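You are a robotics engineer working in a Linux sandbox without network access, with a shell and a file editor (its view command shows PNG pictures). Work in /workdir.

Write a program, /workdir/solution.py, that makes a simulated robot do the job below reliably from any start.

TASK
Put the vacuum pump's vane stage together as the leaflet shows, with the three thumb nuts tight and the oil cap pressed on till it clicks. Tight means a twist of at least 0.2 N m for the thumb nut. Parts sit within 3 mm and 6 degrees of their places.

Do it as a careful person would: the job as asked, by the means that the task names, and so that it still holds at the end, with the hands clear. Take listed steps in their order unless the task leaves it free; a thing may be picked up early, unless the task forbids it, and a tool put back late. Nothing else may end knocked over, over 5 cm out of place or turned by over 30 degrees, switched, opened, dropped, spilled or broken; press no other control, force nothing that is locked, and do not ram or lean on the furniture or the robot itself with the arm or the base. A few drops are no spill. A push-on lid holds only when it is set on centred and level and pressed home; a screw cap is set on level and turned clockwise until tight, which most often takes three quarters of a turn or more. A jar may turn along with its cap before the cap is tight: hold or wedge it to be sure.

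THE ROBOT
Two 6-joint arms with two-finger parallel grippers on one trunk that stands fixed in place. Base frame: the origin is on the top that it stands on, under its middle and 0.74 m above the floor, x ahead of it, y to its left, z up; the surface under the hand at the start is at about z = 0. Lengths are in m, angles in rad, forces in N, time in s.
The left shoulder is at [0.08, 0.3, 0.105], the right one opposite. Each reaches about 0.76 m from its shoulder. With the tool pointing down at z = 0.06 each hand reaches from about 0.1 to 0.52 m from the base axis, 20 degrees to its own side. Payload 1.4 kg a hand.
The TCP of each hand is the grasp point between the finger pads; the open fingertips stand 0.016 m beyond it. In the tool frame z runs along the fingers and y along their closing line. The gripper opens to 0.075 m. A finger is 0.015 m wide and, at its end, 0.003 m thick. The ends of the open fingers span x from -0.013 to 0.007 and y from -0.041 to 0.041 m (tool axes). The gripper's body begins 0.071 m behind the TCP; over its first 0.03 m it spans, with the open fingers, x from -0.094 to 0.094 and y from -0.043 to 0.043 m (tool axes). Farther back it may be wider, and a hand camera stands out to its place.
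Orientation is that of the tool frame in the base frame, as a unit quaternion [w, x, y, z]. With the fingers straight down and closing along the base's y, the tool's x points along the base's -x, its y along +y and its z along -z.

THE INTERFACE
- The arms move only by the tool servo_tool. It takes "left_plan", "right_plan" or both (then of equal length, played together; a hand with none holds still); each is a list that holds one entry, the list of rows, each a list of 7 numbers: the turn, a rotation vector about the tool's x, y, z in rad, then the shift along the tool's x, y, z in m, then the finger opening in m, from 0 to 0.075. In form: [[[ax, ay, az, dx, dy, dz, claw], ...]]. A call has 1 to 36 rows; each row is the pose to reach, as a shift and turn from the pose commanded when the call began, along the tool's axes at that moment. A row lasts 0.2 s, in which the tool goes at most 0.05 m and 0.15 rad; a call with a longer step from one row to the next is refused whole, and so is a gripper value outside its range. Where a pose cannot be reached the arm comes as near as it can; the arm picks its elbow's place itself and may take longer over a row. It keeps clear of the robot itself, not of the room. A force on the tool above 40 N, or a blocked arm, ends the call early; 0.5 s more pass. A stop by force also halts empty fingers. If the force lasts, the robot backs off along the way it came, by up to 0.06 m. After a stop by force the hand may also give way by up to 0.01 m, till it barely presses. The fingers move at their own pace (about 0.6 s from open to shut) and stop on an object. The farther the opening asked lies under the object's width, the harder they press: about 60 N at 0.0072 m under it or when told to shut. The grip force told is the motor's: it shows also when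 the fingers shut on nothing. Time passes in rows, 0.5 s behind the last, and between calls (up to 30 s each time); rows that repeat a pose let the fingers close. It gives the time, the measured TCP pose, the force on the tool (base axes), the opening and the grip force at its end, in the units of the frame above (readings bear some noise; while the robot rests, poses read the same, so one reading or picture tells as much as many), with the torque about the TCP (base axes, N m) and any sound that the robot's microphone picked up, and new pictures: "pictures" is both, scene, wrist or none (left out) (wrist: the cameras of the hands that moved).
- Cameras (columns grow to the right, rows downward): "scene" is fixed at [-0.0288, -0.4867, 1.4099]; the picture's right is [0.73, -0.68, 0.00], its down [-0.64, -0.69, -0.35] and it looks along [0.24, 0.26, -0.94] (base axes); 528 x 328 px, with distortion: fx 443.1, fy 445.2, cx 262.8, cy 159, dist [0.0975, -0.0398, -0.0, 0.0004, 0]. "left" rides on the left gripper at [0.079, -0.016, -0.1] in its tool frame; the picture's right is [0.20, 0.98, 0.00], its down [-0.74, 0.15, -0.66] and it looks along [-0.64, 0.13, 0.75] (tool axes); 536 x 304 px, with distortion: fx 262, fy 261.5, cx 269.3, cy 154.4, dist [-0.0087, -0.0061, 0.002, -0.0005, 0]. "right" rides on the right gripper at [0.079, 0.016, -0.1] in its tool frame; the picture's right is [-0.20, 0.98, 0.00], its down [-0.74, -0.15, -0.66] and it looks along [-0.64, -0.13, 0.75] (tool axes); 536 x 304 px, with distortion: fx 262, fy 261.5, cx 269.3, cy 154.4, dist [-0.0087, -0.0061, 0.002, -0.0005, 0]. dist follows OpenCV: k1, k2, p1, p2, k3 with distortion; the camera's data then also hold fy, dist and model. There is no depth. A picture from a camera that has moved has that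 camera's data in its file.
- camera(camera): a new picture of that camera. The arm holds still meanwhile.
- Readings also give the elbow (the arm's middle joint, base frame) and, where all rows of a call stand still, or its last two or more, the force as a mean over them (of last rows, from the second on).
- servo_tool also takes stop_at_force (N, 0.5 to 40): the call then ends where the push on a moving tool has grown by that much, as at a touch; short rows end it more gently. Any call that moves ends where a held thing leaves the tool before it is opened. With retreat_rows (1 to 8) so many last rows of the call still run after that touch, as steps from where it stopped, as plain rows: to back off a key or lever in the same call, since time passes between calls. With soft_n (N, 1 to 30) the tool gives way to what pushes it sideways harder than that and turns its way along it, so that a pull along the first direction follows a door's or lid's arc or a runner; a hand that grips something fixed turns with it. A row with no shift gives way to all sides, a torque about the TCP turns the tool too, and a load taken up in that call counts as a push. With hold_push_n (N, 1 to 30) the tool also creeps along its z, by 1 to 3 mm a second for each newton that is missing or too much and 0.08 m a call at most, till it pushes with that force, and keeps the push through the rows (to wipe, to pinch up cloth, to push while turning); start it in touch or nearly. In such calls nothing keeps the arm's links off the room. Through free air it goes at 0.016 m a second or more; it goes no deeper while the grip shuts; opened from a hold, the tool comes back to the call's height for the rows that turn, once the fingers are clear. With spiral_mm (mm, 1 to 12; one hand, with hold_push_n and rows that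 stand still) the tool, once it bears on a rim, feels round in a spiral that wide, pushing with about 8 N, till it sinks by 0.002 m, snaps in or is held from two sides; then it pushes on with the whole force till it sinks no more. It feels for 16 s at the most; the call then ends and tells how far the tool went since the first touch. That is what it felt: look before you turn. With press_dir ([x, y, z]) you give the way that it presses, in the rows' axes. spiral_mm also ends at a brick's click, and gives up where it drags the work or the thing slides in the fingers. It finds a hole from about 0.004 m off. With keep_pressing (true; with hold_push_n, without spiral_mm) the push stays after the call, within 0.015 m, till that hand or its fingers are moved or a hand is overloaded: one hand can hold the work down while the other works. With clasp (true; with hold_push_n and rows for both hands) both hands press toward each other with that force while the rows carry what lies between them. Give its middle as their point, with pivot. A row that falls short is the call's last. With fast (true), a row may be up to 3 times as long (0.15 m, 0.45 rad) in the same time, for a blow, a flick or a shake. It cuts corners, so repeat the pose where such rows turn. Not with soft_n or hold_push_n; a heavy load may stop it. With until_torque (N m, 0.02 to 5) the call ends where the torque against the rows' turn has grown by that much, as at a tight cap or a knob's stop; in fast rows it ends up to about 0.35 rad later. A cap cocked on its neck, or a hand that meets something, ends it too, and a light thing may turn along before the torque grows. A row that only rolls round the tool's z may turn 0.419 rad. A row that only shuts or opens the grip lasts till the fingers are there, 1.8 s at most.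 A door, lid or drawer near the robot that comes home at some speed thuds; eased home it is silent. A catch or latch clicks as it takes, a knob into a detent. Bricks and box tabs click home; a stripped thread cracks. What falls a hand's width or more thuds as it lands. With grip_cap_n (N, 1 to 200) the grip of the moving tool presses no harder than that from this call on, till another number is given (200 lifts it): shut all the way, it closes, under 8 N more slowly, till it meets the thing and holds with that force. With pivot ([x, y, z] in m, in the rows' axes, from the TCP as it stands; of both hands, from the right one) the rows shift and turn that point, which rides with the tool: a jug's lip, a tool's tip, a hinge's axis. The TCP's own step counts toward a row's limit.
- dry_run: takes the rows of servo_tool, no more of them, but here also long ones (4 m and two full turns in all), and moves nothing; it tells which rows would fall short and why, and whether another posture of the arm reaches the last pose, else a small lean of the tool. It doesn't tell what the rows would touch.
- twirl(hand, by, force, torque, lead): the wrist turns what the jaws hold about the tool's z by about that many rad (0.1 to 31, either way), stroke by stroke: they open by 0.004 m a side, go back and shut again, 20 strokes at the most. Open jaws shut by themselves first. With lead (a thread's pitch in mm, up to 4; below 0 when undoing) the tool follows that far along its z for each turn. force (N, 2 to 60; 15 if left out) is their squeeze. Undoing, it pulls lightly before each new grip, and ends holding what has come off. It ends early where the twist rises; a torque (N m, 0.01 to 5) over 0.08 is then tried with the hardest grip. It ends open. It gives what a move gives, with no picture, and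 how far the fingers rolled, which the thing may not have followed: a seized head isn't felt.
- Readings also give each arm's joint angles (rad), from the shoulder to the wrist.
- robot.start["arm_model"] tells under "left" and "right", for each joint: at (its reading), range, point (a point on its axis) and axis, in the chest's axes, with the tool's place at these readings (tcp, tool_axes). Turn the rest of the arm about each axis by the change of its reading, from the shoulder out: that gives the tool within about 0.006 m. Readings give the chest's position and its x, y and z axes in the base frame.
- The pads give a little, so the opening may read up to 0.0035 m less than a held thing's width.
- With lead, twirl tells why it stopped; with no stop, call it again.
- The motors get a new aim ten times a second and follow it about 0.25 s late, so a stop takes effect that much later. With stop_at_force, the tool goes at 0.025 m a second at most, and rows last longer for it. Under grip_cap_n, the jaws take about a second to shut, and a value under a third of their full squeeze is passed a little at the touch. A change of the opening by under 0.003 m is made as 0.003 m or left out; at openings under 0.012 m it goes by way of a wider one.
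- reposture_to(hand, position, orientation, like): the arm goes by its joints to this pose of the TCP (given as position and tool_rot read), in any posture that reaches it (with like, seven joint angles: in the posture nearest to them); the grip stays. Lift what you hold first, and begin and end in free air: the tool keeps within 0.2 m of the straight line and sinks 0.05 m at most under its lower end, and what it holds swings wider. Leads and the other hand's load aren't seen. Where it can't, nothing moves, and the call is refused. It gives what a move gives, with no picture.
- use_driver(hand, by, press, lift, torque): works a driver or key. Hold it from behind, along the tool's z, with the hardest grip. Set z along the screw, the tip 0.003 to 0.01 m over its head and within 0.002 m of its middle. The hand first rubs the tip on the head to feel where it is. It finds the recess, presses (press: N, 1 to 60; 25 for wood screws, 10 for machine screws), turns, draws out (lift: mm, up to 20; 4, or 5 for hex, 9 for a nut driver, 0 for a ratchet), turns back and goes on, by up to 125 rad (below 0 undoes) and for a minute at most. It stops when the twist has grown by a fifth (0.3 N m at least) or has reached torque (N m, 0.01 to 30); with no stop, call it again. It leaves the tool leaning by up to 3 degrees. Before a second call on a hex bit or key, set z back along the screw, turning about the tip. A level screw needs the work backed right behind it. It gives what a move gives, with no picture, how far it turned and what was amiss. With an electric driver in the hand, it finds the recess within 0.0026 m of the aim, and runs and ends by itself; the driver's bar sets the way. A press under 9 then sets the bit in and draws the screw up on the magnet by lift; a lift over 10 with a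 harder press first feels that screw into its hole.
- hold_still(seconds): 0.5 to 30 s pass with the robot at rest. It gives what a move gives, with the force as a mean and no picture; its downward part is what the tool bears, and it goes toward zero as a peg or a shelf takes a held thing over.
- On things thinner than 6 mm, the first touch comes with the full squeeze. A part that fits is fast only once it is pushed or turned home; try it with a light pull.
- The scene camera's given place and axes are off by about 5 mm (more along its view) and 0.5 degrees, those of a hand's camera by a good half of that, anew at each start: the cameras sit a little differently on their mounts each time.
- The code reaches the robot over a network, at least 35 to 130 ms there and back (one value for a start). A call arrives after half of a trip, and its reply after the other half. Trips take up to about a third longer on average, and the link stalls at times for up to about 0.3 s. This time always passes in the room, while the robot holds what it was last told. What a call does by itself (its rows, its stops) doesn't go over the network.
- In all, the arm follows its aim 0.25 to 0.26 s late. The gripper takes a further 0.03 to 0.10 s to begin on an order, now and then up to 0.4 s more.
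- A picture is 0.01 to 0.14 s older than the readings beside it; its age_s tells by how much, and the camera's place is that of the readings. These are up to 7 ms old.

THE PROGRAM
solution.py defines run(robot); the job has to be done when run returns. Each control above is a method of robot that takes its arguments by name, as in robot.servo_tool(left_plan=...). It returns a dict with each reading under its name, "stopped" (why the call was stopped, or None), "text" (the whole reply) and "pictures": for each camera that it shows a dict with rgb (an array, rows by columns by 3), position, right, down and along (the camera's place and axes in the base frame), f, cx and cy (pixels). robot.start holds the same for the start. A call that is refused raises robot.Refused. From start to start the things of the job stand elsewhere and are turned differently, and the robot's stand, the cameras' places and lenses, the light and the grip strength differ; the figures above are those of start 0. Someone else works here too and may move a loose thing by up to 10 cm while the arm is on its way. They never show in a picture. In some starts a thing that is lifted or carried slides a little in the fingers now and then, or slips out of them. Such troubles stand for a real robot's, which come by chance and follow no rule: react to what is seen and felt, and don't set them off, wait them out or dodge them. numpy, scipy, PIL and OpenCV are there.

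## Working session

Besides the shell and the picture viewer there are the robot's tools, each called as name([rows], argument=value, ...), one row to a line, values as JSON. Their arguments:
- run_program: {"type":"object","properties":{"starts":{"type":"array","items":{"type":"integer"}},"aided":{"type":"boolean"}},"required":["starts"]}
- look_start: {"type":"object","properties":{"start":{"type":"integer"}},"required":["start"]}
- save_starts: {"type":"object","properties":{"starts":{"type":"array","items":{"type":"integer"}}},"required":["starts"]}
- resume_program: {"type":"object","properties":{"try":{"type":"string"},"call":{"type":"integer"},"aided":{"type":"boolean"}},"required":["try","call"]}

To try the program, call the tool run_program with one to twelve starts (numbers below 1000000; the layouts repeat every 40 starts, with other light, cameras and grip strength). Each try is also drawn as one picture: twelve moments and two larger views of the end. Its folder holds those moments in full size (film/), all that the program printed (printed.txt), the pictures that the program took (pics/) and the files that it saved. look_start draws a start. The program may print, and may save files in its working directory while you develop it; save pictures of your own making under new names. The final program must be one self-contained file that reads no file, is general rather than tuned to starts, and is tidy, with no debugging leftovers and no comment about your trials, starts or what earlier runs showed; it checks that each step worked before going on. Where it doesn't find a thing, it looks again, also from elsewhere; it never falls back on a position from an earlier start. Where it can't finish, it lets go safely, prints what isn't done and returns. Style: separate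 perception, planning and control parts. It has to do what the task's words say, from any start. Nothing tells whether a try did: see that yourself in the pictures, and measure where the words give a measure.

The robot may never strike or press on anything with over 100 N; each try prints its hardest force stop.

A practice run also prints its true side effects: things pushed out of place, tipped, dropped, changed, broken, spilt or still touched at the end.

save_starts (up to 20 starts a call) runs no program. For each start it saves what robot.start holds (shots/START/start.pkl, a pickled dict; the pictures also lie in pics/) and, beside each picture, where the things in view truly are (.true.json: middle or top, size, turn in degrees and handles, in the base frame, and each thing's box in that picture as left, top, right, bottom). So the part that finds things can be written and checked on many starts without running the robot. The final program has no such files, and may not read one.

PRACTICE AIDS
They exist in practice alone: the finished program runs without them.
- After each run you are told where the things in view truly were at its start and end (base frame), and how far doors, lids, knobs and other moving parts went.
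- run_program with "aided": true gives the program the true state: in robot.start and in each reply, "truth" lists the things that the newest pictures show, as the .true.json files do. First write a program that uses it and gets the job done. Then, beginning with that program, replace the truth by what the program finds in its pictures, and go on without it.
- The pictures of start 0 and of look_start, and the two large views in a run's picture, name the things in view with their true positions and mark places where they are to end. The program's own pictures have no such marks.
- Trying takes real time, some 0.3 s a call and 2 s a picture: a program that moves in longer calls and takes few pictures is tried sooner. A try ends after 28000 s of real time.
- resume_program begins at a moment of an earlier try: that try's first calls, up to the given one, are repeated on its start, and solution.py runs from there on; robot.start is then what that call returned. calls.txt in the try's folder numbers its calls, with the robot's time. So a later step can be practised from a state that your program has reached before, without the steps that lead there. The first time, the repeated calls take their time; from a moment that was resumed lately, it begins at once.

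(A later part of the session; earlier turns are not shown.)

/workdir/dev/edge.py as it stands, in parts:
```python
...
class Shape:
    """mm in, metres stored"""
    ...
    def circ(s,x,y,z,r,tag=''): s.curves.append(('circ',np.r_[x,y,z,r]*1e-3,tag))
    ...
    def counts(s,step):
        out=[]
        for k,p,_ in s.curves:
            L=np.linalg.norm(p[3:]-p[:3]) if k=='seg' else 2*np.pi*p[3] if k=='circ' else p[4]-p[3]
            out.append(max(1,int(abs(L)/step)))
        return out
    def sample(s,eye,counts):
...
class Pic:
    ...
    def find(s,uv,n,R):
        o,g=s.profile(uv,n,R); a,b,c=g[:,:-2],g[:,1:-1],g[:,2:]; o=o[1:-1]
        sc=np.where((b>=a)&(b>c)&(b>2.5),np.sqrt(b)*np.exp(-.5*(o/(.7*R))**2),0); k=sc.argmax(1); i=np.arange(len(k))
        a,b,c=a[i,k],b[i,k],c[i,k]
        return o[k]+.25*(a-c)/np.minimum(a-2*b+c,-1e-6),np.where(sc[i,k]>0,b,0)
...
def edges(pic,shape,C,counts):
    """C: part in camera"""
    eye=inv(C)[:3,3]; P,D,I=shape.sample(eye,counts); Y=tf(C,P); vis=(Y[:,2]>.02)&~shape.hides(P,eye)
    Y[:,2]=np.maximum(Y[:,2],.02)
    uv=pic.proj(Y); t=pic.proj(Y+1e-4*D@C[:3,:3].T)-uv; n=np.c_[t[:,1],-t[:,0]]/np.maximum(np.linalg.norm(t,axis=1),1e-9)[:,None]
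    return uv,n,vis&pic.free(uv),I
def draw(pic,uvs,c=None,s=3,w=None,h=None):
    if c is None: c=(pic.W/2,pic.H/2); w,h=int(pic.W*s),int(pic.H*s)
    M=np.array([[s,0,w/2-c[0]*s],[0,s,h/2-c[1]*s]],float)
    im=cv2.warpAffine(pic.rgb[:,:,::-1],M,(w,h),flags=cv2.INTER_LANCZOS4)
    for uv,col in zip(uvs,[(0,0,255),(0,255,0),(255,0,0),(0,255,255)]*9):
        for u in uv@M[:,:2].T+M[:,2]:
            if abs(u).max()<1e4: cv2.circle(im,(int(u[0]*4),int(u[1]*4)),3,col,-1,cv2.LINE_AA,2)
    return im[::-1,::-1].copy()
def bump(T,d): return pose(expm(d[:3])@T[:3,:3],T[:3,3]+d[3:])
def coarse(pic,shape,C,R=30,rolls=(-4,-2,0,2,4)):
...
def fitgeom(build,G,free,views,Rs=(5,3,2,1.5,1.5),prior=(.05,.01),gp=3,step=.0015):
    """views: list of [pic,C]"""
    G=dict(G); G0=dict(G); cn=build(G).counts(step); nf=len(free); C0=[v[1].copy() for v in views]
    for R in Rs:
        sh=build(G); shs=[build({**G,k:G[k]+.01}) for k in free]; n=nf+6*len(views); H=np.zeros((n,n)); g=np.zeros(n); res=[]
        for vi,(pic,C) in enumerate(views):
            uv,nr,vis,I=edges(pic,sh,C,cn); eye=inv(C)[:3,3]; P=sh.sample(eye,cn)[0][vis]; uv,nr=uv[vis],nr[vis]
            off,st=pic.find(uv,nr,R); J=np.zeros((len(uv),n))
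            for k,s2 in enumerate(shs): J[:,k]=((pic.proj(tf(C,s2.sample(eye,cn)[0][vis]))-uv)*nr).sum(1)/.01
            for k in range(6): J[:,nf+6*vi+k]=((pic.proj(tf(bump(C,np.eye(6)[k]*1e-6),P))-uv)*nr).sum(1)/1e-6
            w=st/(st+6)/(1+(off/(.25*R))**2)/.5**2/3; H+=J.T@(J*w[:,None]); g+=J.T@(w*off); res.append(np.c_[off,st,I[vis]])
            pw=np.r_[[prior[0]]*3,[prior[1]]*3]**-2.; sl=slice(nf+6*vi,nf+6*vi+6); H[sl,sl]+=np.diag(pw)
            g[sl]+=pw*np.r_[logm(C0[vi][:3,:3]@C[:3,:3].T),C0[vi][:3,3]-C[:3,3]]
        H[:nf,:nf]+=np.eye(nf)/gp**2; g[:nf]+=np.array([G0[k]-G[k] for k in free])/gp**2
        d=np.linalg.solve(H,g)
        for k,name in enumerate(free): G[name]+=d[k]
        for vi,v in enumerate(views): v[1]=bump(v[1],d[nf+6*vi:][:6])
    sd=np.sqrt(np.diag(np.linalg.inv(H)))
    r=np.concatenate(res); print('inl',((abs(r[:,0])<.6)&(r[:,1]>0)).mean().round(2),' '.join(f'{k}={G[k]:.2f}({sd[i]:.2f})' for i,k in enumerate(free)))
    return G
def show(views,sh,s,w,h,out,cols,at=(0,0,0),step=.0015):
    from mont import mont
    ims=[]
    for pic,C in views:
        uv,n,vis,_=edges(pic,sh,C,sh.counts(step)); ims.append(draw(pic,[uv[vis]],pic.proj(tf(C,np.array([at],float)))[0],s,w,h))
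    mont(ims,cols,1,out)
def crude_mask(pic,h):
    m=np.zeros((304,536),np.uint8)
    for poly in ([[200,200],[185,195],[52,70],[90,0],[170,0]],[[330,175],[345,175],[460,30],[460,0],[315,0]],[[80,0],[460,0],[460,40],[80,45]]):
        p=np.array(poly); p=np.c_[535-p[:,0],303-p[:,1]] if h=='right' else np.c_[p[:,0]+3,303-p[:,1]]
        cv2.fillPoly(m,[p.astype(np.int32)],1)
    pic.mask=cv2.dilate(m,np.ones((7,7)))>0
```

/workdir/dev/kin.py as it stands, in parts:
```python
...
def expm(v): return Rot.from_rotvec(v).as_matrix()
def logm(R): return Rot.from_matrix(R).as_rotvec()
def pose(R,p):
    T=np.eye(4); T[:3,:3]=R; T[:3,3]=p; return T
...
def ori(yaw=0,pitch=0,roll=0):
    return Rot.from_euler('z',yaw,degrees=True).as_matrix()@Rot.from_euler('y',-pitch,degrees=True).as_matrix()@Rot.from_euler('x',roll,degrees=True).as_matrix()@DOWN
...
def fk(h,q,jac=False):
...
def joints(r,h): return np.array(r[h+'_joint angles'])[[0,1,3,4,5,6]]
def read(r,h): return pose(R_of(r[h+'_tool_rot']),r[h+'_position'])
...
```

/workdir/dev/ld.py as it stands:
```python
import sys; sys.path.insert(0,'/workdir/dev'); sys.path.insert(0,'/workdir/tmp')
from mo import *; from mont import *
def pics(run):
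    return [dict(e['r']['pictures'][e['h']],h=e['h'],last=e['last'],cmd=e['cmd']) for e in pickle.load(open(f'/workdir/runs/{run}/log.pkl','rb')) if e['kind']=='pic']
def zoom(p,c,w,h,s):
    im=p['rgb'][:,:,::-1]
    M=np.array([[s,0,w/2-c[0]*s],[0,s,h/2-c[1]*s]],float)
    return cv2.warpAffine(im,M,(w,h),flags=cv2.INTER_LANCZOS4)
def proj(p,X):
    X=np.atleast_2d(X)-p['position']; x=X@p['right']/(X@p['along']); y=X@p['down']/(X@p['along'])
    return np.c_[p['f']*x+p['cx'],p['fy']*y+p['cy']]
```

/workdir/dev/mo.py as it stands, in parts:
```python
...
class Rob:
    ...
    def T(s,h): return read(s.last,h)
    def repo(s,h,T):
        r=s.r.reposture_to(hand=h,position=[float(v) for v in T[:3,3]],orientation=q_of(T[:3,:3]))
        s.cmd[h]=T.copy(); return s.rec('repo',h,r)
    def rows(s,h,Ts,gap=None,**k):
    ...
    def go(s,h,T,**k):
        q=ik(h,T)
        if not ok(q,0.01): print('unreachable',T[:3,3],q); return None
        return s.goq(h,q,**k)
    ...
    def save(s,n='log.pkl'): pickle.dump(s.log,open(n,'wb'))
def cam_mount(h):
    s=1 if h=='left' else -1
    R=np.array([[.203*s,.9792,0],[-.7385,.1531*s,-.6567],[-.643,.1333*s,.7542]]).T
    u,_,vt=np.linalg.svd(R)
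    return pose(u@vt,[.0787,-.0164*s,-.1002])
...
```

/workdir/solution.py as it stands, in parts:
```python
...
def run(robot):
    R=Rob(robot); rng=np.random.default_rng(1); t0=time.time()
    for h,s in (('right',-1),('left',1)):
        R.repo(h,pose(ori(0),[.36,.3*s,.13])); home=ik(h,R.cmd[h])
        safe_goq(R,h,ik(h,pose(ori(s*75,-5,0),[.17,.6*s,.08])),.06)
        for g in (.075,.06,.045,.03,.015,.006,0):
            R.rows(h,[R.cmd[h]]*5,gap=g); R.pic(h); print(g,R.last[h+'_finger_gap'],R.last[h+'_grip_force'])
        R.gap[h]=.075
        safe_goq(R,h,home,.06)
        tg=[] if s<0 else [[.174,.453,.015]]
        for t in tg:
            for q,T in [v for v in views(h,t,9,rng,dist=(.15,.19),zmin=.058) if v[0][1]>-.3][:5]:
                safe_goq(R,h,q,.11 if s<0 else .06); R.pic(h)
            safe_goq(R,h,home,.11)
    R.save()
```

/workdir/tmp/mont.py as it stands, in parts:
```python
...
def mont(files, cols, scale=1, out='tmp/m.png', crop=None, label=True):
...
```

View /workdir/tmp/a.png

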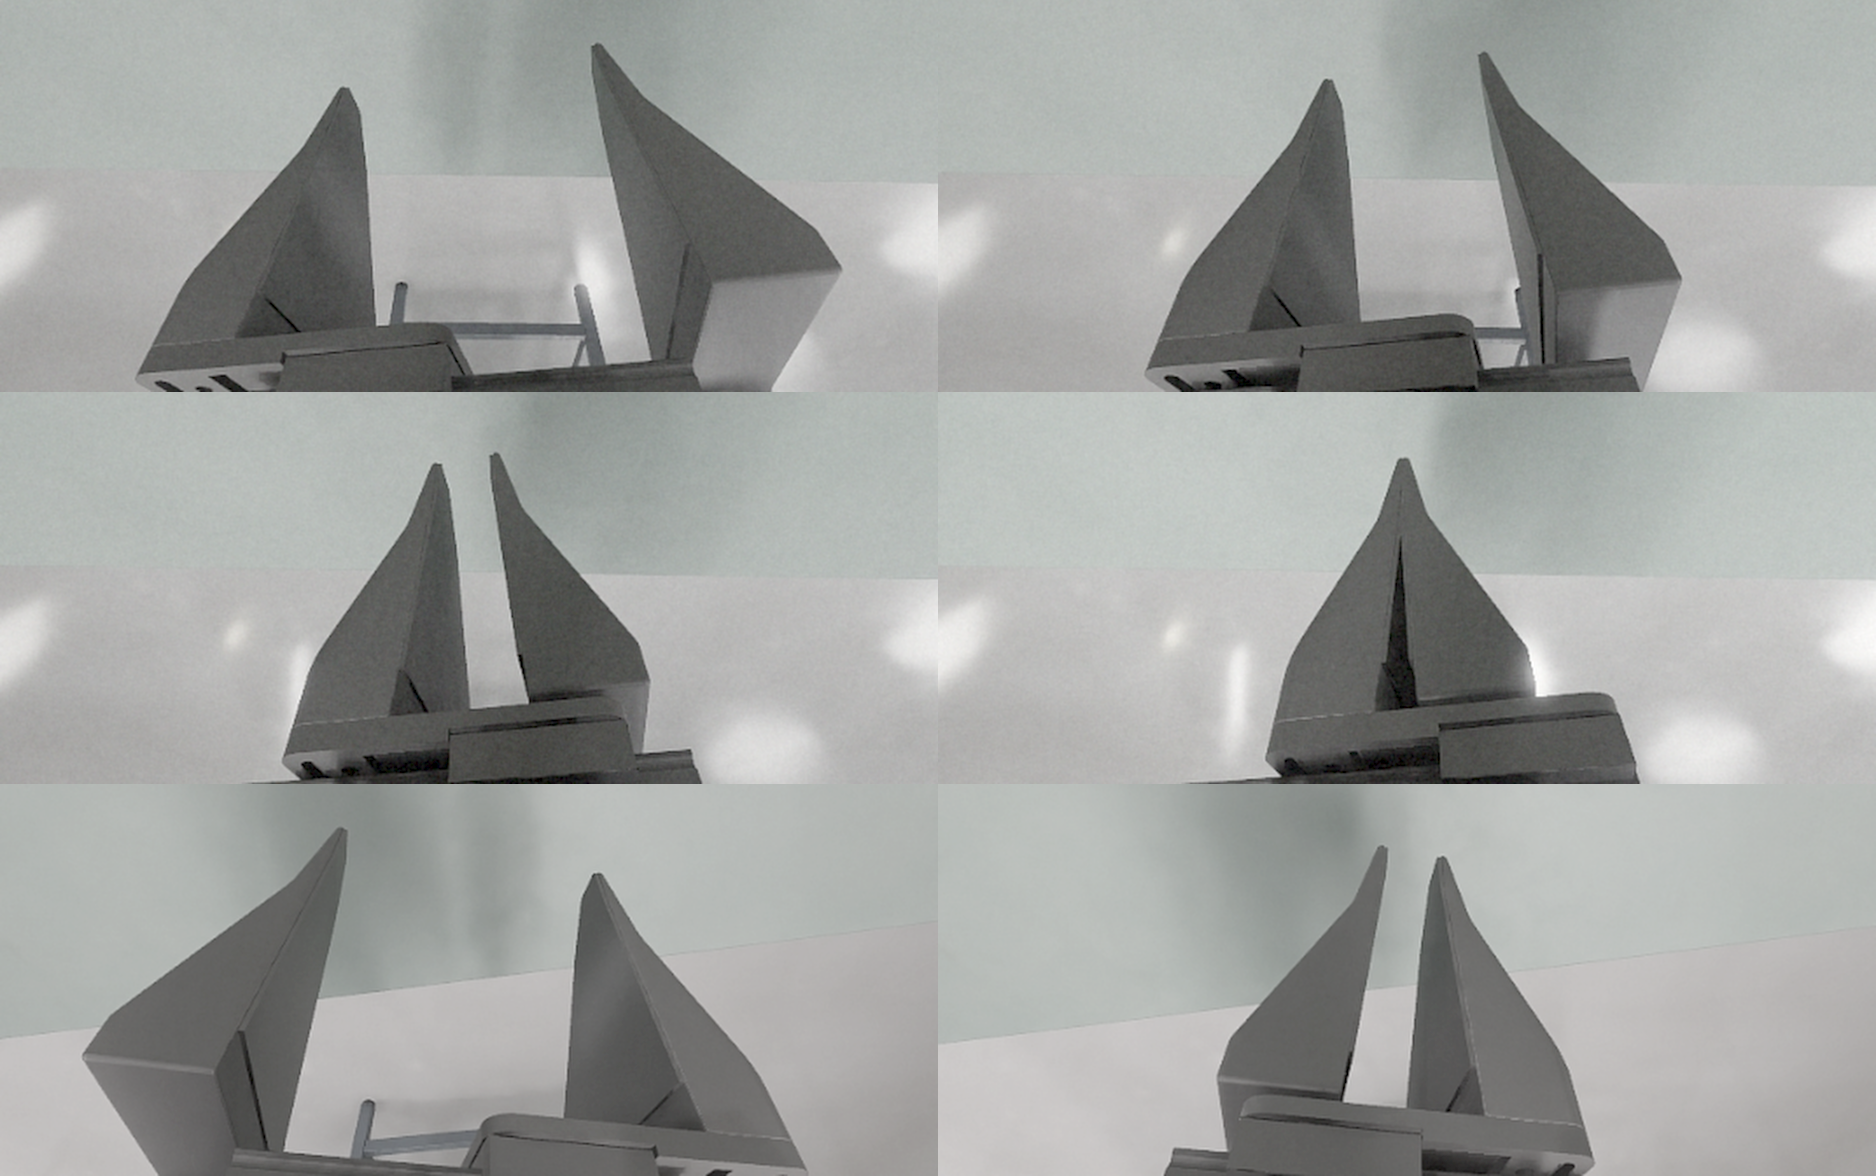

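```bash
cd /workdir; cat > tmp/fing.py <<'E'
import sys; sys.path.insert(0,'dev')
from ld import *; from edge import *
from scipy.optimize import least_squares
P=pics('007_start2')
O={(75,0,0):{1:dict(tip=(597,44),K=(640,96),S=(818,232),U=(841,268),V=(712,282),D=(592,70)),-1:dict(tip=(345,88),K=(303,148),S=(188,280),U=(150,345),V=(238,335),D=(360,110))},
(45,938,0):{1:dict(tip=(1484,53),K=(1520,107),S=(1663,242),U=(1681,280),V=(1557,288)),-1:dict(tip=(1329,80),K=(1295,140),S=(1192,270),U=(1163,337),V=(1250,330),D=(1341,103))},
(15,0,392):{1:dict(tip=(495,454),K=(522,510),S=(637,643),U=(650,682)),-1:dict(tip=(437,464),K=(409,524),S=(315,660),U=(297,724),V=(392,715),D=(447,490))}}
pic=Pic(P[0]); C=inv(cam_mount('right'))
V={}
for k in ['tip','K','S','U','V','D']:
    def f(x):
        r=[]
        for (g,ox,oy),d in O.items():
            for s,dd in d.items():
                if k in dd:
                    uv=(np.array(dd[k])-[ox,oy-140]+.5)/1.75-.5
                    r+=list(pic.proj(tf(C,np.array([[x[0],s*(x[1]+g/2)+x[3],x[2]]])*1e-3))[0]-uv)
        return r+[x[3]*.3]
    s=least_squares(f,[0,0,0,0]); print(k,s.x.round(1),abs(s.fun).max().round(1)); V[k]=s.x
# parametric fit, tool frame; right cam picture: right = +y
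G=dict(xa=1,xb=-2,za=16,ta=1.5,xk=6,yk=7,zk=-8,xs=20,ys=34,zs=-55,xu=24,yu=36,zu=-70,xv=24,yv=3,xi=9,zi=-15,xd=-7,zd=8,xe=-30,ye=3)
for a,b in(('K','k'),('S','s'),('U','u')): G['x'+b],G['y'+b],G['z'+b]=V[a][:3]
G['xv'],G['yv']=V['V'][:2]; G['xd'],G['zd']=V['D'][[0,2]]; G['xa']=V['tip'][0]+1; G['xb']=G['xa']-3; G['za']=V['tip'][2]
pickle.dump(G,open('tmp/fing0.pkl','wb'))
E
python3 tmp/fing.py
```

```text
tip [ 4.2  1.5 17.  -0.7] 0.3
K [ 3.1  7.6 -8.6 -1.2] 1.7
S [  4.   23.4 -50.4   1. ] 9.2
U [  4.3  24.  -60.6  -0.6] 2.1
V [  4.5   4.9 -60.6  -1.3] 3.7
D [-7.8  1.  20.6 -1.3] 1.2
```

```bash
cd /workdir; cat > tmp/fing2.py <<'E'
import sys; sys.path.insert(0,'dev')
from ld import *; from edge import *
P=pics('007_start2')
G=dict(xa=4,za=16,ta=2.5,xk=4,yk=7.6,zk=-8.6,xs=4,ys=23.4,zs=-50,xu=4,yu=24,zu=-60,xd=-8,zd=16,xe=-30,ye=3)
def build(g,gap,side):
    g=type('G',(),g); s=Shape()
    for sg in(-1,1):
        f=lambda x,y,z:(x,sg*(y+gap/2),z)
        A,B,K,S,U,D,E=f(g.xa,0,g.za),f(g.xa,g.ta,g.za),f(g.xk,g.yk,g.zk),f(g.xs,g.ys,g.zs),f(g.xu,g.yu,g.zu),f(g.xd,0,g.zd),f(g.xe,g.ye,-50)
        for a,b in((B,K),(K,S),(S,U),(A,B)): s.seg(a,b)
        if sg*side+gap/2>8 or (sg*side<0 and gap>10):
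            pass
        if gap/2-sg*side>4 and gap>12:
            s.seg(A,D); s.seg(D,E)
    return s
groups=[]
for h,idx in(('right',range(0,7)),('left',range(7,14))):
    groups.append([h,inv(cam_mount(h)),[(Pic(P[i]),P[i]['last'][h+'_finger_gap']*1000) for i in idx]])
for st in range(40):
    d=pickle.load(open(f'shots/{st}/start.pkl','rb'))
    for h in('left','right'): groups.append([h,inv(cam_mount(h)),[(Pic(d['pictures'][h]),d[h+'_finger_gap']*1000)]])
def side(h): return 16.4 if h=='right' else -16.4
for g in groups:
    pic,gap=g[2][0]; best=None; sh=build(G,gap,side(g[0])); cn=sh.counts(.002)
    L=cv2.GaussianBlur(np.hypot(cv2.Sobel(pic.ch[...,0],-1,1,0),cv2.Sobel(pic.ch[...,0],-1,0,1)),(0,0),1.5)
    Pp=sh.sample(np.zeros(3),cn)[0]
    for d in np.mgrid[-6:7:1.,-6:7:1.,-6:7:2.].reshape(3,-1).T*1e-3:
        uv=np.round(pic.proj(tf(g[1],Pp)+d)).astype(int); sc=np.sqrt(L[np.clip(uv[:,1],0,303),uv[:,0]]).sum()
        if best is None or sc>best[0]: best=(sc,d)
    g[1]=bump(g[1],np.r_[0,0,0,best[1]])
free=list(G); nf=len(free); G0=dict(G)
for R in (5,4,3,3,2,2,1.5,1.5,1.5):
    n=nf+6*len(groups); H=np.zeros((n,n)); b=np.zeros(n); res=[]
    for gi,(h,C,L) in enumerate(groups):
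        ii=np.r_[:nf,nf+6*gi:nf+6*gi+6]
        for pic,gap in L:
            sh=build(G,gap,side(h)); cn=sh.counts(.001); uv,nr,vis,I=edges(pic,sh,C,cn); Pp=sh.sample(0,cn)[0][vis]; uv,nr=uv[vis],nr[vis]
            off,st=pic.find(uv,nr,R)
            J=np.array([((pic.proj(tf(C,build({**G,k:G[k]+.01},gap,side(h)).sample(0,cn)[0][vis]))-uv)*nr).sum(1)/.01 for k in free]+[((pic.proj(tf(inv(inv(C)@bump(np.eye(4),e*1e-6)),Pp))-uv)*nr).sum(1)/1e-6 for e in np.eye(6)]).T
            w=st/(st+6)/(1+(off/(.25*R))**2)/.5**2/3; H[np.ix_(ii,ii)]+=J.T@(J*w[:,None]); b[ii]+=J.T@(w*off); res.append(np.c_[off,st])
        E=inv(cam_mount(h))@inv(C); pw=np.r_[[.004]*3,[.002]*3]**-2.; H[ii[nf:],ii[nf:]]+=pw; b[ii[nf:]]-=pw*np.r_[logm(E[:3,:3]),E[:3,3]]
    H[:nf,:nf]+=np.eye(nf)/25; b[:nf]+=np.array([G0[k]-G[k] for k in free])/25
    d=np.linalg.solve(H,b)
    for k,nm in enumerate(free): G[nm]+=d[k]
    for gi,g in enumerate(groups): g[1]=inv(inv(g[1])@bump(np.eye(4),d[nf+6*gi:][:6]))
sd=np.sqrt(np.diag(np.linalg.inv(H))); r=np.concatenate(res)
print('inl',((abs(r[:,0])<.5)&(r[:,1]>0)).mean().round(2),' '.join(f'{k}={G[k]:.2f}({sd[i]:.2f})' for i,k in enumerate(free)))
E=np.array([np.r_[np.degrees(logm((e:=inv(cam_mount(h))@inv(C))[:3,:3])),e[:3,3]*1000] for h,C,_ in groups])
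print(E[:2].round(2)); print(E[2::2].mean(0),E[2::2].std(0)); print(E[3::2].mean(0),E[3::2].std(0)); print(sd[nf+12:nf+18]*1000)
ims=[]
for gi,k in((0,0),(0,4),(1,3),(5,0)):
    h,C,L=groups[gi]; pic,gap=L[k]; sh=build(G,gap,side(h)); uv,nr,vis,I=edges(pic,sh,C,sh.counts(.002)); ims.append(draw(pic,[uv[vis]],(268,200),2.1,950,460))
mont(ims,2,1,'tmp/a.png')
E
time python3 tmp/fing2.py
```

```text
inl 0.71 xa=5.42(0.23) za=15.73(0.23) ta=2.83(0.03) xk=5.72(0.23) yk=7.53(0.04) zk=-11.61(0.25) xs=5.76(0.24) ys=22.86(0.09) zs=-48.47(0.25) xu=0.97(2.62) yu=28.04(2.81) zu=-54.05(3.22) xd=-8.78(0.24) zd=14.84(0.24) xe=-36.20(0.59) ye=-1.07(0.08)
[[-0.35 -0.06 -0.19  1.08 -0.73 -2.  ]
 [-0.1  -0.27 -0.06  1.06 -0.65 -0.25]]
[ 0.0212 -0.0201  0.0275  0.2296  0.2846  0.5135] [0.0958 0.0895 0.1767 1.4607 1.8872 3.2975]
[-0.003   0.0458  0.0024  0.0225 -0.2178 -0.4557] [0.115  0.0904 0.1338 1.5902 1.4264 3.1493]
[2.0049 3.3219 1.5464 0.4842 0.3152 0.3023]
real	0m10.978s
user	0m10.866s
sys	0m0.294s
```

View /workdir/tmp/a.png

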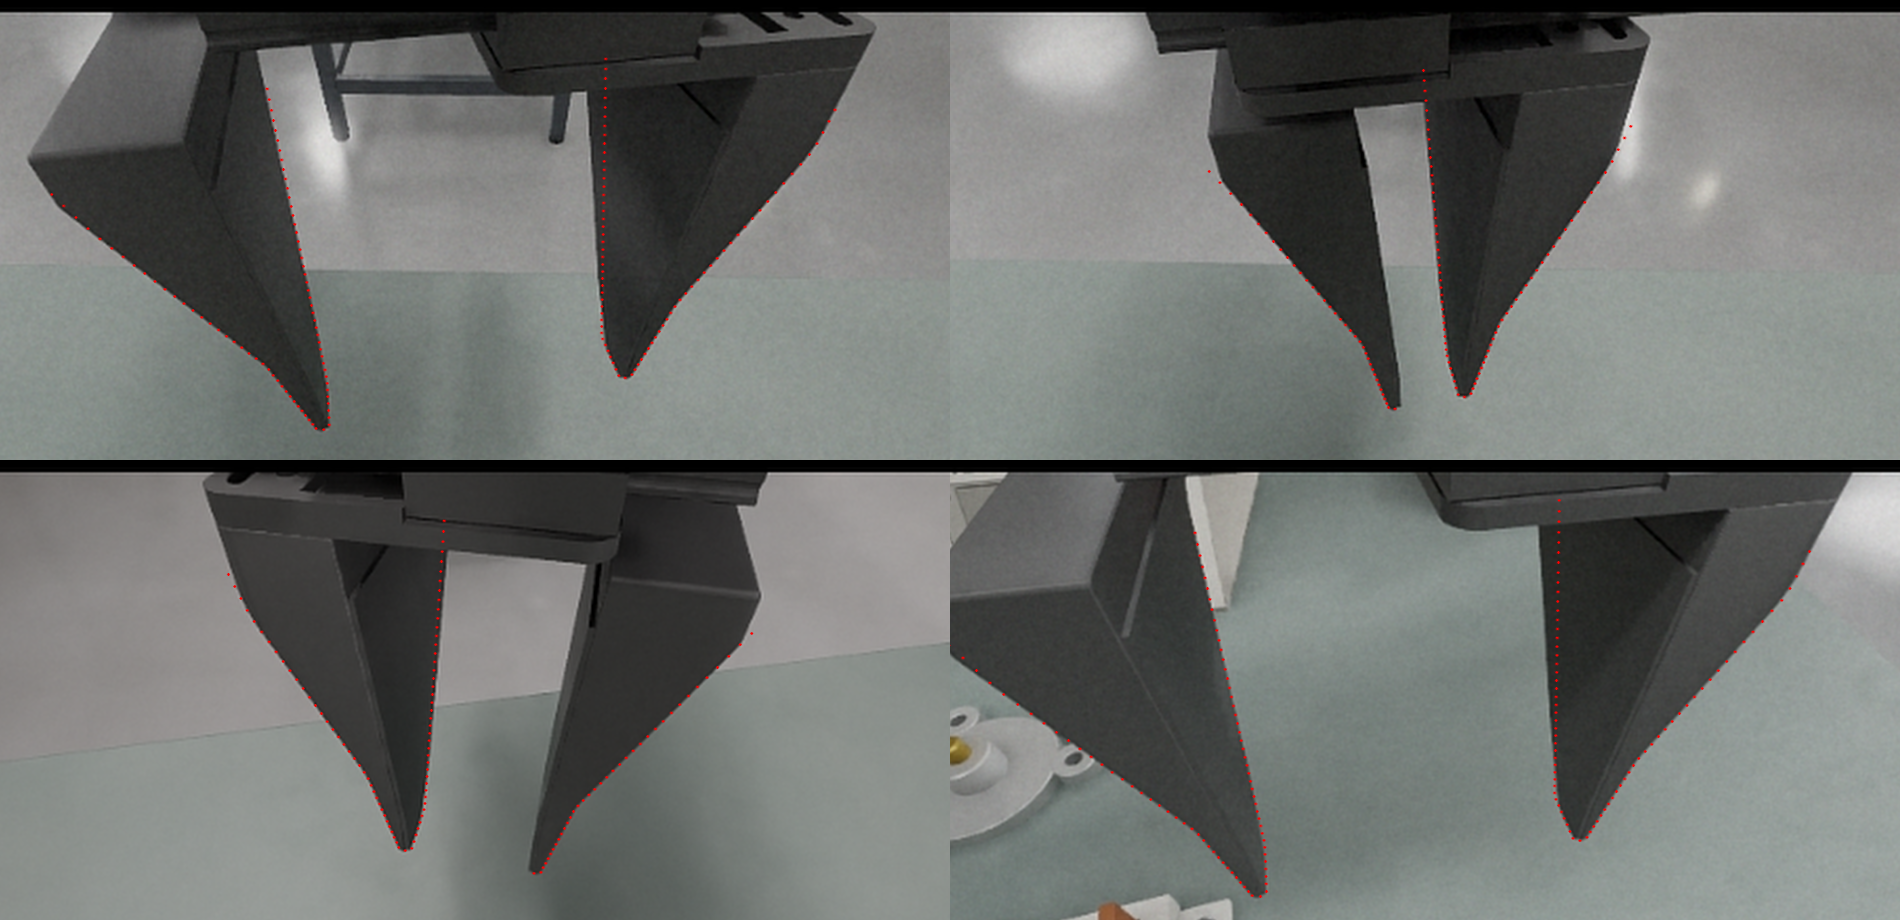

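```bash
cd /workdir; python3 - <<'E'
s=open('tmp/fing2.py').read()
s=s.replace("G=dict(xa=4,za=16,ta=2.5,xk=4,yk=7.6,zk=-8.6,xs=4,ys=23.4,zs=-50,xu=4,yu=24,zu=-60,xd=-8,zd=16,xe=-30,ye=3)","G=dict(xa=5.4,za=15.8,ta=2.8,xk=5.6,yk=7.5,zk=-11.6,xs=5.6,ys=22.9,zs=-48.5,xd=-9,zd=15.5,xm=-22,ym=0,xe=-38,ye=2.5)")
s=s.replace("f(g.xu,g.yu,g.zu)","f(g.xm,g.ym,-12)").replace("f(g.xe,g.ye,-50)","f(g.xe,g.ye,-40)").replace("(K,S),(S,U),(A,B)","(K,S),(A,B)").replace("s.seg(D,E)","s.seg(D,U); s.seg(U,E)")
open('tmp/fing2.py','w').write(s)
E
python3 tmp/fing2.py; cp tmp/a.png tmp/a0.png
cat > tmp/gb3.py <<'E'
import sys; sys.path.insert(0,'dev')
from ld import *; from edge import *
P=pics('006_start2'); P7=pics('007_start2'); P=P+P7[14:]
def part(idx,G,build,xy,yaws,free,out,s,at=.015,Rs=(4,3,2,2,1.5,1.5),prior=(.03,.01)):
    views=[]
    for i in idx:
        pic=Pic(P[i]); crude_mask(pic,P[i]['h']); views.append([pic,coarse(pic,build(G),inv(pic.T)@pose(expm([0,0,np.radians(yaws)]),[*xy,0]),rolls=(-6,-3,0,3,6))])
    G=fitgeom(build,G,[],views,Rs=(4,3),prior=prior,step=.001)
    for i in range(2): G=fitgeom(build,G,free,views,Rs=Rs if i==0 else (2,1.5,1.5),gp=2,prior=prior,step=.001)
    show(views[:4],build(G),s,460,300,out,4,at=(0,0,at),step=.002)
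    return G
def nut(g):
    g=type('G',(),g); s=Shape(); s.cyl(0,0,13,g.z1,22-g.c,top=False); s.circ(0,0,22,g.rt); s.circ(0,0,22,g.rh); s.cyl(0,0,g.rc,0,g.z1,top=False); return s
G=dict(z1=9,c=.8,rt=12.4,rh=4.2,rc=8.5); part(range(22,27),G,nut,(.283,-.17),0,['z1','rt','rh','rc'],'tmp/a1.png',4.5,at=.011)
def rotor(g):
    g=type('G',(),g); s=Shape(); s.cyl(0,0,26,0,28)
    for k in range(4):
        c,sn=np.cos(k*np.pi/2),np.sin(k*np.pi/2); f=lambda x,y,z=28:(c*x-sn*y,sn*x+c*y,z); e=np.sqrt(26**2-g.w**2)
        s.seg(f(g.a,-g.a),f(g.a,g.a)); s.seg(f(g.r0,-g.w),f(g.r0,g.w))
        for y in(-g.w,g.w): s.seg(f(g.r0,y),f(e,y))
    return s
G=dict(a=5,r0=8.5,w=3.2); part(range(54,len(P)),G,rotor,(.174,.453),-105,list(G),'tmp/a2.png',3)
def prack(g):
    g=type('G',(),g); s=Shape(); s.box(-g.w,g.w,-g.l,g.l,g.ft,g.h,bot=False); s.box(-g.fw,g.fw,-g.fl,g.fl,0,g.ft,bot=False,vert=False)
    for y in(-22,22): s.cyl(0,y,g.r,g.h,38,bot=False); s.circ(0,y,g.h,g.rh)
    return s
G=dict(w=13,l=37,h=15,ft=3,fw=12,fl=57,r=4,rh=5); part(range(39,44),G,prack,(.38,.31),0,list(G),'tmp/a3.png',2.2)
def vrack(g):
    g=type('G',(),g); s=Shape(); s.box(-g.w,g.w,-g.l,g.l,g.ft,g.h,bot=False); s.box(-g.fw,g.fw,-g.fl,g.fl,0,g.ft,bot=False,vert=False)
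    for y in(-57,-19,19,57): s.box(-g.a,g.a,y-g.b,y+g.b,g.h,31,bot=False)
    return s
G=dict(w=15,l=74,h=15,ft=3,fw=14,fl=94,a=8,b=3); part([18,20,19,17,21],G,vrack,(.23,-.24),0,list(G),'tmp/a4.png',1.8)
mont([f'tmp/a{i}.png' for i in(1,2,3,4)],1,1,'tmp/a.png',label=False)
E
python3 tmp/gb3.py
```

```text
inl 0.95 xa=5.52(0.23) za=14.96(0.22) ta=2.80(0.03) xk=5.75(0.23) yk=7.52(0.04) zk=-12.23(0.24) xs=5.94(0.24) ys=22.53(1.91) zs=-48.66(4.62) xd=-6.73(0.24) zd=14.75(0.23) xm=-29.76(0.33) ym=0.78(0.04) xe=-55.27(0.37) ye=2.67(0.05)
[[-0.31 -0.   -0.2   0.95 -0.19 -2.68]
 [-0.08 -0.27 -0.08  1.05 -0.16 -0.86]]
[-0.0025  0.0442  0.0074  0.0921  0.6099  0.065 ] [0.0951 0.1046 0.1807 1.5311 1.8827 3.3583]
[-0.0155  0.0582 -0.0032 -0.0178  0.1238 -0.9066] [0.1064 0.1073 0.1401 1.6222 1.4168 3.2755]
[2.1022 2.8018 1.3342 0.4215 0.3162 0.2692]
inl 0.81 
inl 0.84 z1=10.71(0.32) rt=12.38(0.10) rh=4.35(0.08) rc=8.45(0.19)
inl 0.9 z1=11.32(0.26) rt=12.37(0.10) rh=4.34(0.08) rc=8.46(0.18)
inl 0.73 
inl 0.91 a=5.23(0.05) r0=9.69(0.06) w=3.29(0.03)
inl 0.91 a=5.23(0.05) r0=9.69(0.06) w=3.29(0.03)
inl 0.29 
inl 0.88 w=14.95(0.05) l=37.86(0.09) h=14.81(0.21) ft=4.46(0.30) fw=11.88(0.05) fl=59.69(0.18) r=3.92(0.03) rh=5.21(0.05)
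inl 0.91 w=14.99(0.04) l=37.95(0.09) h=14.84(0.21) ft=4.52(0.29) fw=11.91(0.05) fl=59.95(0.15) r=3.92(0.03) rh=5.23(0.05)
inl 0.42 
inl 0.82 w=16.07(0.03) l=74.88(0.20) h=12.85(0.21) ft=2.79(0.38) fw=12.81(0.13) fl=94.26(0.22) a=7.69(0.04) b=2.82(0.03)
inl 0.86 w=16.10(0.03) l=75.02(0.19) h=12.42(0.19) ft=3.79(0.31) fw=11.89(0.07) fl=93.93(0.20) a=7.59(0.03) b=2.81(0.03)
```

View /workdir/tmp/a.png

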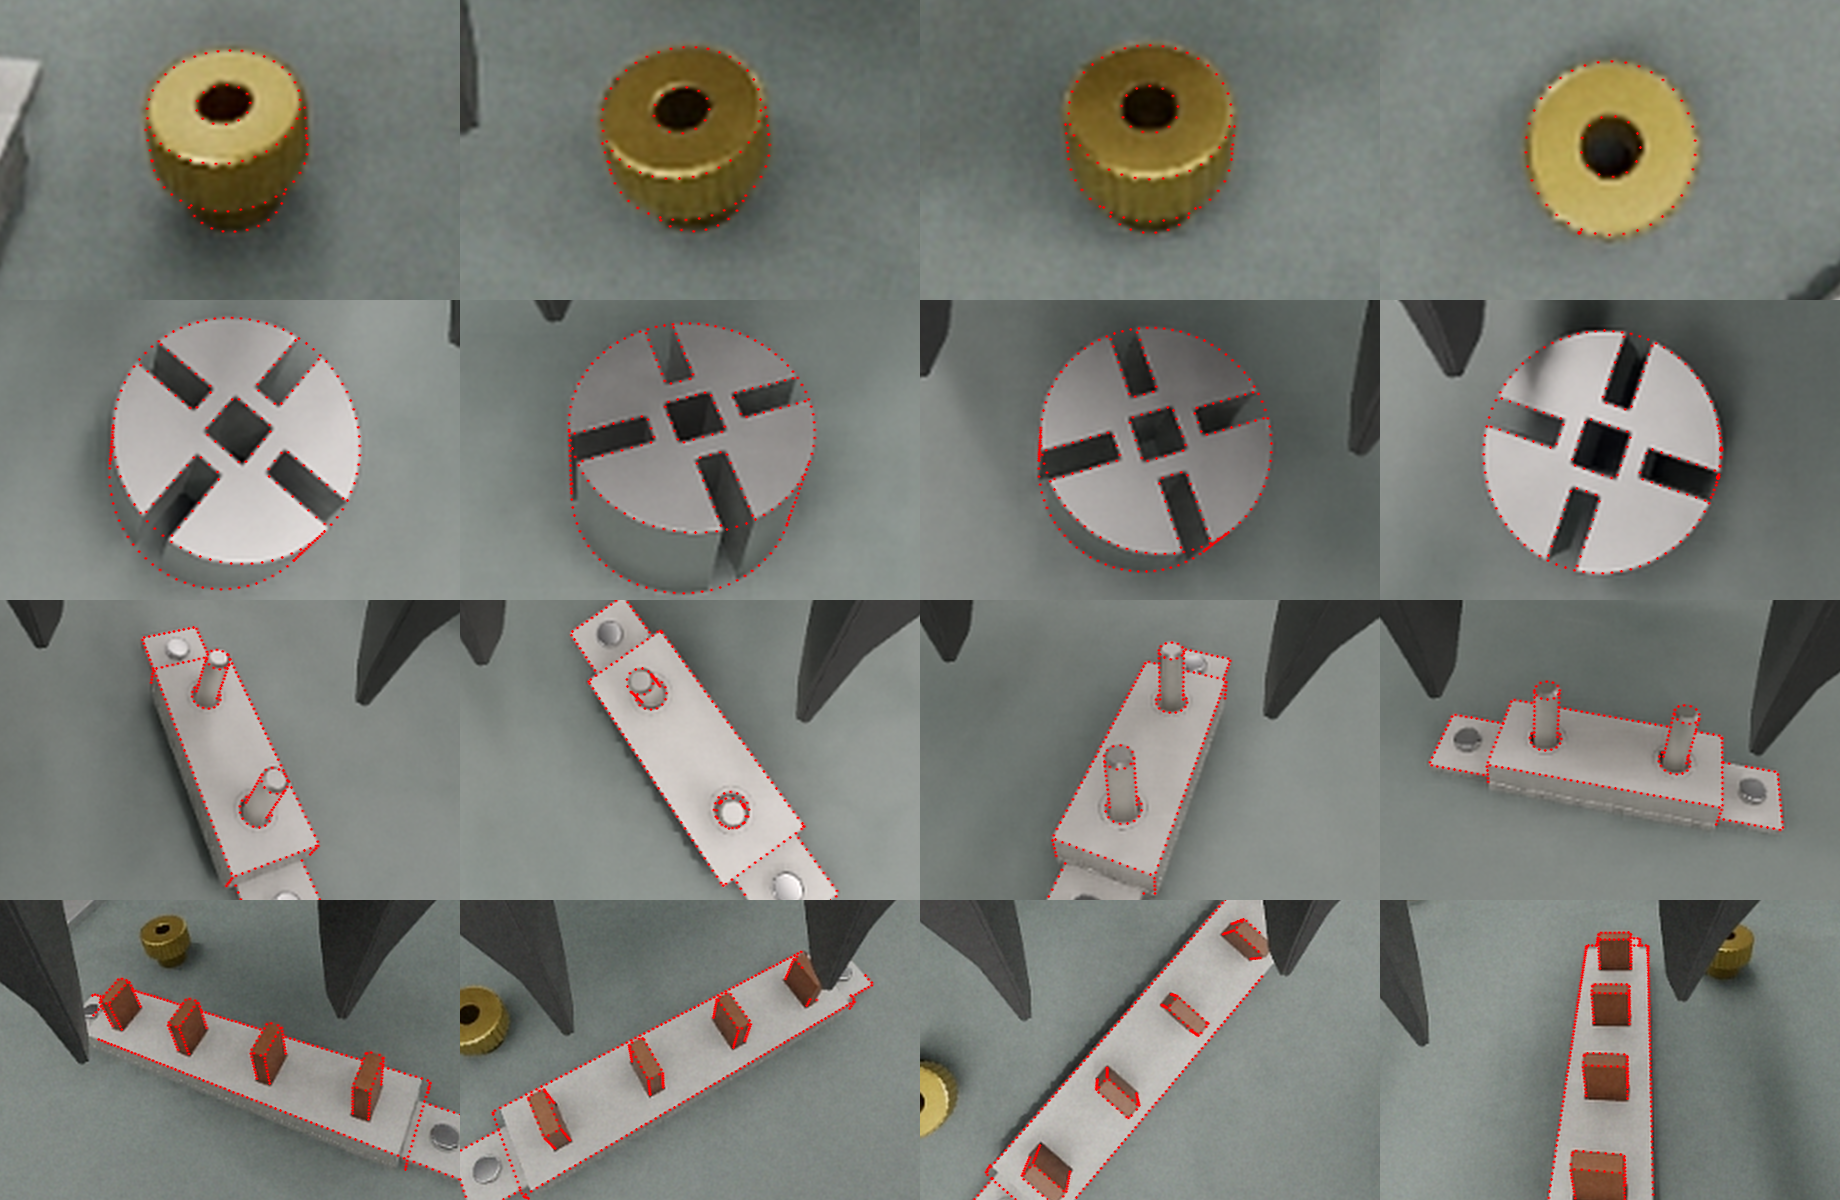

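```bash
cd /workdir; cat > tmp/cal.py <<'E'
import sys; sys.path.insert(0,'dev')
from ld import *; from edge import *
from scipy.optimize import least_squares
P=pics('006_start2'); _,Cs=pickle.load(open('tmp/gb2.pkl','rb'))
D=[]
for p,C in zip(P[:12]+P[27:39],Cs):
    C=C.copy(); C[:3,3]*=47/48; h=p['h']; pic=Pic(p); q=ik(h,pic.T@inv(cam_mount(h))); D.append((h,q,C,ik(h,p['cmd'][h])-q))
print(np.array([d[1]-joints(p['last'],d[0]) for d,p in zip(D,P[:12]+P[27:39])]).mean(0))
mount={'right':[-.31,0,-.2,.95,-.19,-2.68],'left':[-.08,-.27,-.08,1.05,-.16,-.86]}
M={h:cam_mount(h)@pose(expm(np.radians(m[:3])),np.array(m[3:])*1e-3) for h,m in mount.items()}
def grav(h,q):
    T,J,Pj,A=fk(h,q,True); ms=[(1.3,(Pj[1]+Pj[2])/2,2),(1.0,(Pj[2]+Pj[3])/2,3),(.4,Pj[4],4),(.4,Pj[5],5),(.8,T[:3,3]-.1*T[:3,2]-.035*T[:3,0],6)]
    return np.array([sum(np.cross(c-Pj[j],[0,0,-9.81*m])@A[j] for m,c,n in ms if n>j) for j in range(6)])
GR=[grav(h,q) for h,q,_,_ in D]
def run(use):
    def f(x,raw=False):
        W=pose(expm([0,0,x[3]]),x[:3]); r=[]
        for (h,q,C,e),g in zip(D,GR):
            y=x[4:].reshape(2,-1)[int(h=='left')]; dq=y[:6].copy(); B=np.eye(4); Mm=M[h]
            if 'g' in use: dq+=y[6:12]*g
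            if 'b' in use: dq+=y[12:18]*np.tanh(e/.005)
            if 's' in use: dq+=y[18:24]*(q-[.8,.3,1.4,1.3,1.57,0])
            if 'B' in use: B=pose(expm(y[24:27]),y[27:30])
            if 'M' in use: Mm=Mm@pose(expm(y[30:33]),y[33:36])
            E=inv(W)@B@fk(h,q+dq)@Mm@C; r.append(np.r_[logm(E[:3,:3])/.002,E[:3,3]/.0003])
        if raw: return np.array(r)*np.r_[[np.degrees(.002)]*3,[.3]*3]
        return np.r_[np.ravel(r),x[4:]/np.tile(np.r_[[.05]*6,[.02]*6,[.01]*6,[.02]*6,[.02]*3,[.005]*3,[.03]*3,[.005]*3],2)]
    s=least_squares(f,np.r_[.3,0,.05,0,np.zeros(72)],loss='soft_l1',f_scale=2); x=s.x; r=f(x,True)
    print(use,'rms right',np.sqrt((r[:12]**2).mean(0)).round(2),'left',np.sqrt((r[12:]**2).mean(0)).round(2),x[:4])
    for y in x[4:].reshape(2,6,6): print('   ',' | '.join(n+' '+' '.join(f'{v*1000:.0f}' for v in row) for n,row in zip('ogbsBM',y) if n in 'o'+use))
    return r
for u in ['','g','b','s','M','gb','gbs','gbM']: r=run(u)
print(r.round(1)[12:])
E
python3 tmp/cal.py
```

```text
[-0.0008  0.0022 -0.0031  0.0009 -0.0004 -0.0007]
 rms right [0.39 0.31 0.23 1.23 1.36 1.99] left [0.71 1.18 0.58 1.3  1.62 0.85] [0.2924 0.0072 0.0589 0.016 ]
    o 12 4 -26 40 -14 39
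    o -4 0 -17 65 16 -76
g rms right [0.33 0.29 0.22 1.04 1.34 2.05] left [0.78 1.21 0.57 1.01 1.37 0.78] [0.293  0.0061 0.0519 0.0111]
    o 9 7 7 5 -15 41 | g -0 -1 0 21 2 13
    o -4 14 56 28 16 -81 | g -0 -1 -9 26 -2 4
b rms right [0.29 0.26 0.15 1.07 1.1  1.94] left [0.73 1.24 0.5  1.01 1.56 0.78] [0.2938 0.0058 0.0581 0.0129]
    o 7 3 -22 37 -14 41 | b -2 -2 -1 -3 -2 -3
    o -5 8 -25 65 17 -78 | b -3 -1 0 -2 -2 -2
s rms right [0.35 0.24 0.21 1.1  1.38 1.93] left [0.71 1.19 0.54 1.11 1.42 0.82] [0.2932 0.0042 0.0615 0.0113]
    o 5 -2 -28 49 -15 38 | s -1 -15 -16 -39 -6 -1
    o 1 15 -47 81 18 -76 | s -10 5 16 -17 -3 1
M rms right [0.36 0.27 0.24 1.27 1.32 1.98] left [0.69 1.14 0.58 1.16 1.57 0.82] [0.2934 0.0106 0.0574 0.0222]
    o 16 16 -47 49 -13 31 | M -1 -4 4 1 -2 2
    o -12 -8 12 45 17 -64 | M -1 -8 11 1 2 -2
gb rms right [0.26 0.29 0.15 1.03 1.12 1.8 ] left [0.77 1.25 0.5  0.94 1.45 0.72] [0.2939 0.005  0.0549 0.0094]
    o 5 -27 21 19 -15 42 | g -0 3 -5 17 2 10 | b -2 -3 0 -1 -2 -3
    o -4 14 39 46 16 -80 | g -0 -1 -10 18 -5 4 | b -3 -1 0 -1 -2 -2
gbs rms right [0.26 0.27 0.15 1.04 1.13 1.71] left [0.75 1.23 0.51 0.97 1.39 0.66] [0.2941 0.0039 0.0575 0.0085]
    o 3 -14 21 31 -15 41 | g -0 1 -6 10 0 11 | b -2 -2 0 -1 -2 -3 | s 0 -0 -15 -23 -3 -0
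    o -2 7 -5 58 17 -78 | g -0 1 -5 18 -12 10 | b -3 -1 0 -0 -2 -4 | s -5 9 17 2 -7 1
gbM rms right [0.23 0.28 0.16 0.86 1.21 1.81] left [0.78 1.21 0.51 0.89 1.38 0.68] [0.2959 0.0064 0.0522 0.0104]
    o 4 -5 13 17 -15 34 | g -0 2 -5 20 5 11 | b -2 -2 0 -1 -1 -3 | M -1 -4 4 1 -2 1
    o -11 17 77 27 16 -71 | g -0 -1 -13 25 -9 5 | b -3 -1 1 -1 -2 -2 | M -2 -8 13 1 0 -1
[[-0.1 -0.  -0.1 -0.6 -0.2 -0.3]
 [-0.1 -0.   0.1  0.1  0.1 -0.1]
 [-0.  -0.   0.1  0.1  0.4  0.6]
 [-0.2 -0.  -0.1 -0.5 -0.2  0.5]
 [-0.   0.2  0.1  0.2 -0.  -0.2]
 [-1.1  2.1 -1.7  0.4  1.6  1.5]
 [ 0.   0.2  0.1  0.  -0.3 -0.2]
 [ 0.2  0.1  0.1  0.1 -0.1 -0.3]
 [ 0.1  0.2  0.1 -0.1 -0.1  0.3]
 [ 0.   0.  -0.1  0.2 -0.2 -0.2]
 [-2.4 -3.6 -0.1 -2.9  4.4 -1.5]
 [ 0.2  0.2  0.   0.7 -0.6  0.1]]
```

```bash
cd /workdir; cat > solution.py <<'E'
import sys,time; sys.path.insert(0,'/workdir/dev')
from mo import *
def qfine(r,h):
    q=joints(r,h); T,J,_,_=fk(h,q,True); M=read(r,h)
    e=np.r_[M[:3,3]-T[:3,3],logm(M[:3,:3]@T[:3,:3].T)]; W=np.r_[[1e-4]*3,[8e-4]*3]**-2.
    return q+np.linalg.solve(J.T@(W[:,None]*J)+np.eye(6)/7e-4**2,J.T@(W*e))
def run(robot):
    R=Rob(robot); rng=np.random.default_rng(1); h='right'
    R.repo('left',pose(ori(-80,35),[.27,.16,.2])); R.repo(h,pose(ori(0),[.27,-.1,.15])); R.pic('left')
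    R.go(h,pose(ori(90),[.27,-.1,.15]),hold=2); R.pic('left')
    R.go(h,pose(ori(30,10),[.36,-.15,.13]),hold=2)
    d=np.array([.009,.024,.019,.024,.02,.018]); c=np.array([0,-.005,-.003,0,0,0])
    out=[]; t0=time.time(); s0=R.last['time_s']
    q0=qfine(R.last,h)
    for i in range(70):
        q=qfine(R.last,h); D=rng.uniform(-.006,.012,6); s=np.where(q>q0,-1,1); 
        act=np.ones(6) if i<25 else np.array([0,0,0,1,1,1]) if i<55 else np.array([0,1,0,0,0,0])
        if i>=55: D[1]=rng.uniform(0,.03)
        kick=q+c+act*s*(d+D); cen=q+c+act*s*np.maximum(D,0)
        R.rows(h,[fk(h,kick)]*4+[fk(h,cen)])
        out.append(np.r_[act*s,D,qfine(R.last,h)-q])
    print(time.time()-t0,R.last['time_s']-s0)
    np.save('out.npy',out); R.save()
E
```

```text
(no output)
```

run_program(starts=[5], aided=true)

```text
start 5: the program ran to its end; ended at 120 s after 76 calls; force stops 0; side effects: none; picture: runs/008_start5/film.png
truly, at the start (base frame, m): dowel pin middle [0.38, 0.332, 0.021], turned -90.0 degrees; dowel pin middle [0.38, 0.288, 0.021], turned -90.0 degrees; slotted rotor middle [0.212, 0.296, 0.014], turned 171.0 degrees; stator ring middle [0.155, 0.139, 0.014], turned 162.0 degrees; vane middle [0.23, -0.183, 0.018], turned 0.0 degrees; vane middle [0.23, -0.221, 0.018], turned 0.0 degrees; vane middle [0.23, -0.259, 0.018], turned 0.0 degrees; vane middle [0.23, -0.297, 0.018], turned 0.0 degrees; end cover middle [0.341, -0.316, 0.016], turned -120.0 degrees; thumb nut middle [0.133, -0.01, 0.011], turned -99.0 degrees; thumb nut middle [0.041, -0.169, 0.011], turned 110.0 degrees; thumb nut middle [0.42, -0.059, 0.011], turned 78.0 degrees; oil cap middle [0.169, -0.131, 0.008], turned 30.0 degrees; leaflet middle [0.636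, -0.101, 0.133], turned -88.0 degrees; oil can middle [0.66, 0.5, 0.093], turned -75.0 degrees; parts bin middle [0.62, -0.58, 0.063], turned -92.0 degrees
truly, at the end (base frame, m): dowel pin middle [0.38, 0.288, 0.021], turned -90.0 degrees; slotted rotor middle [0.212, 0.296, 0.014], turned 171.0 degrees; stator ring middle [0.155, 0.139, 0.014], turned 162.0 degrees; vane middle [0.23, -0.183, 0.018], turned 0.0 degrees; vane middle [0.23, -0.221, 0.018], turned 0.0 degrees; vane middle [0.23, -0.259, 0.018], turned 0.0 degrees; vane middle [0.23, -0.297, 0.018], turned 0.0 degrees; end cover middle [0.341, -0.316, 0.016], turned -120.0 degrees; thumb nut middle [0.133, -0.01, 0.011], turned -99.0 degrees; thumb nut middle [0.041, -0.169, 0.011], turned 110.0 degrees; thumb nut middle [0.42, -0.059, 0.011], turned 78.0 degrees; oil cap middle [0.169, -0.131, 0.008], turned 30.0 degrees; leaflet middle [0.636, -0.101, 0.133], turned -88.0 degrees
61.600916147232056 111.60000000000001
```

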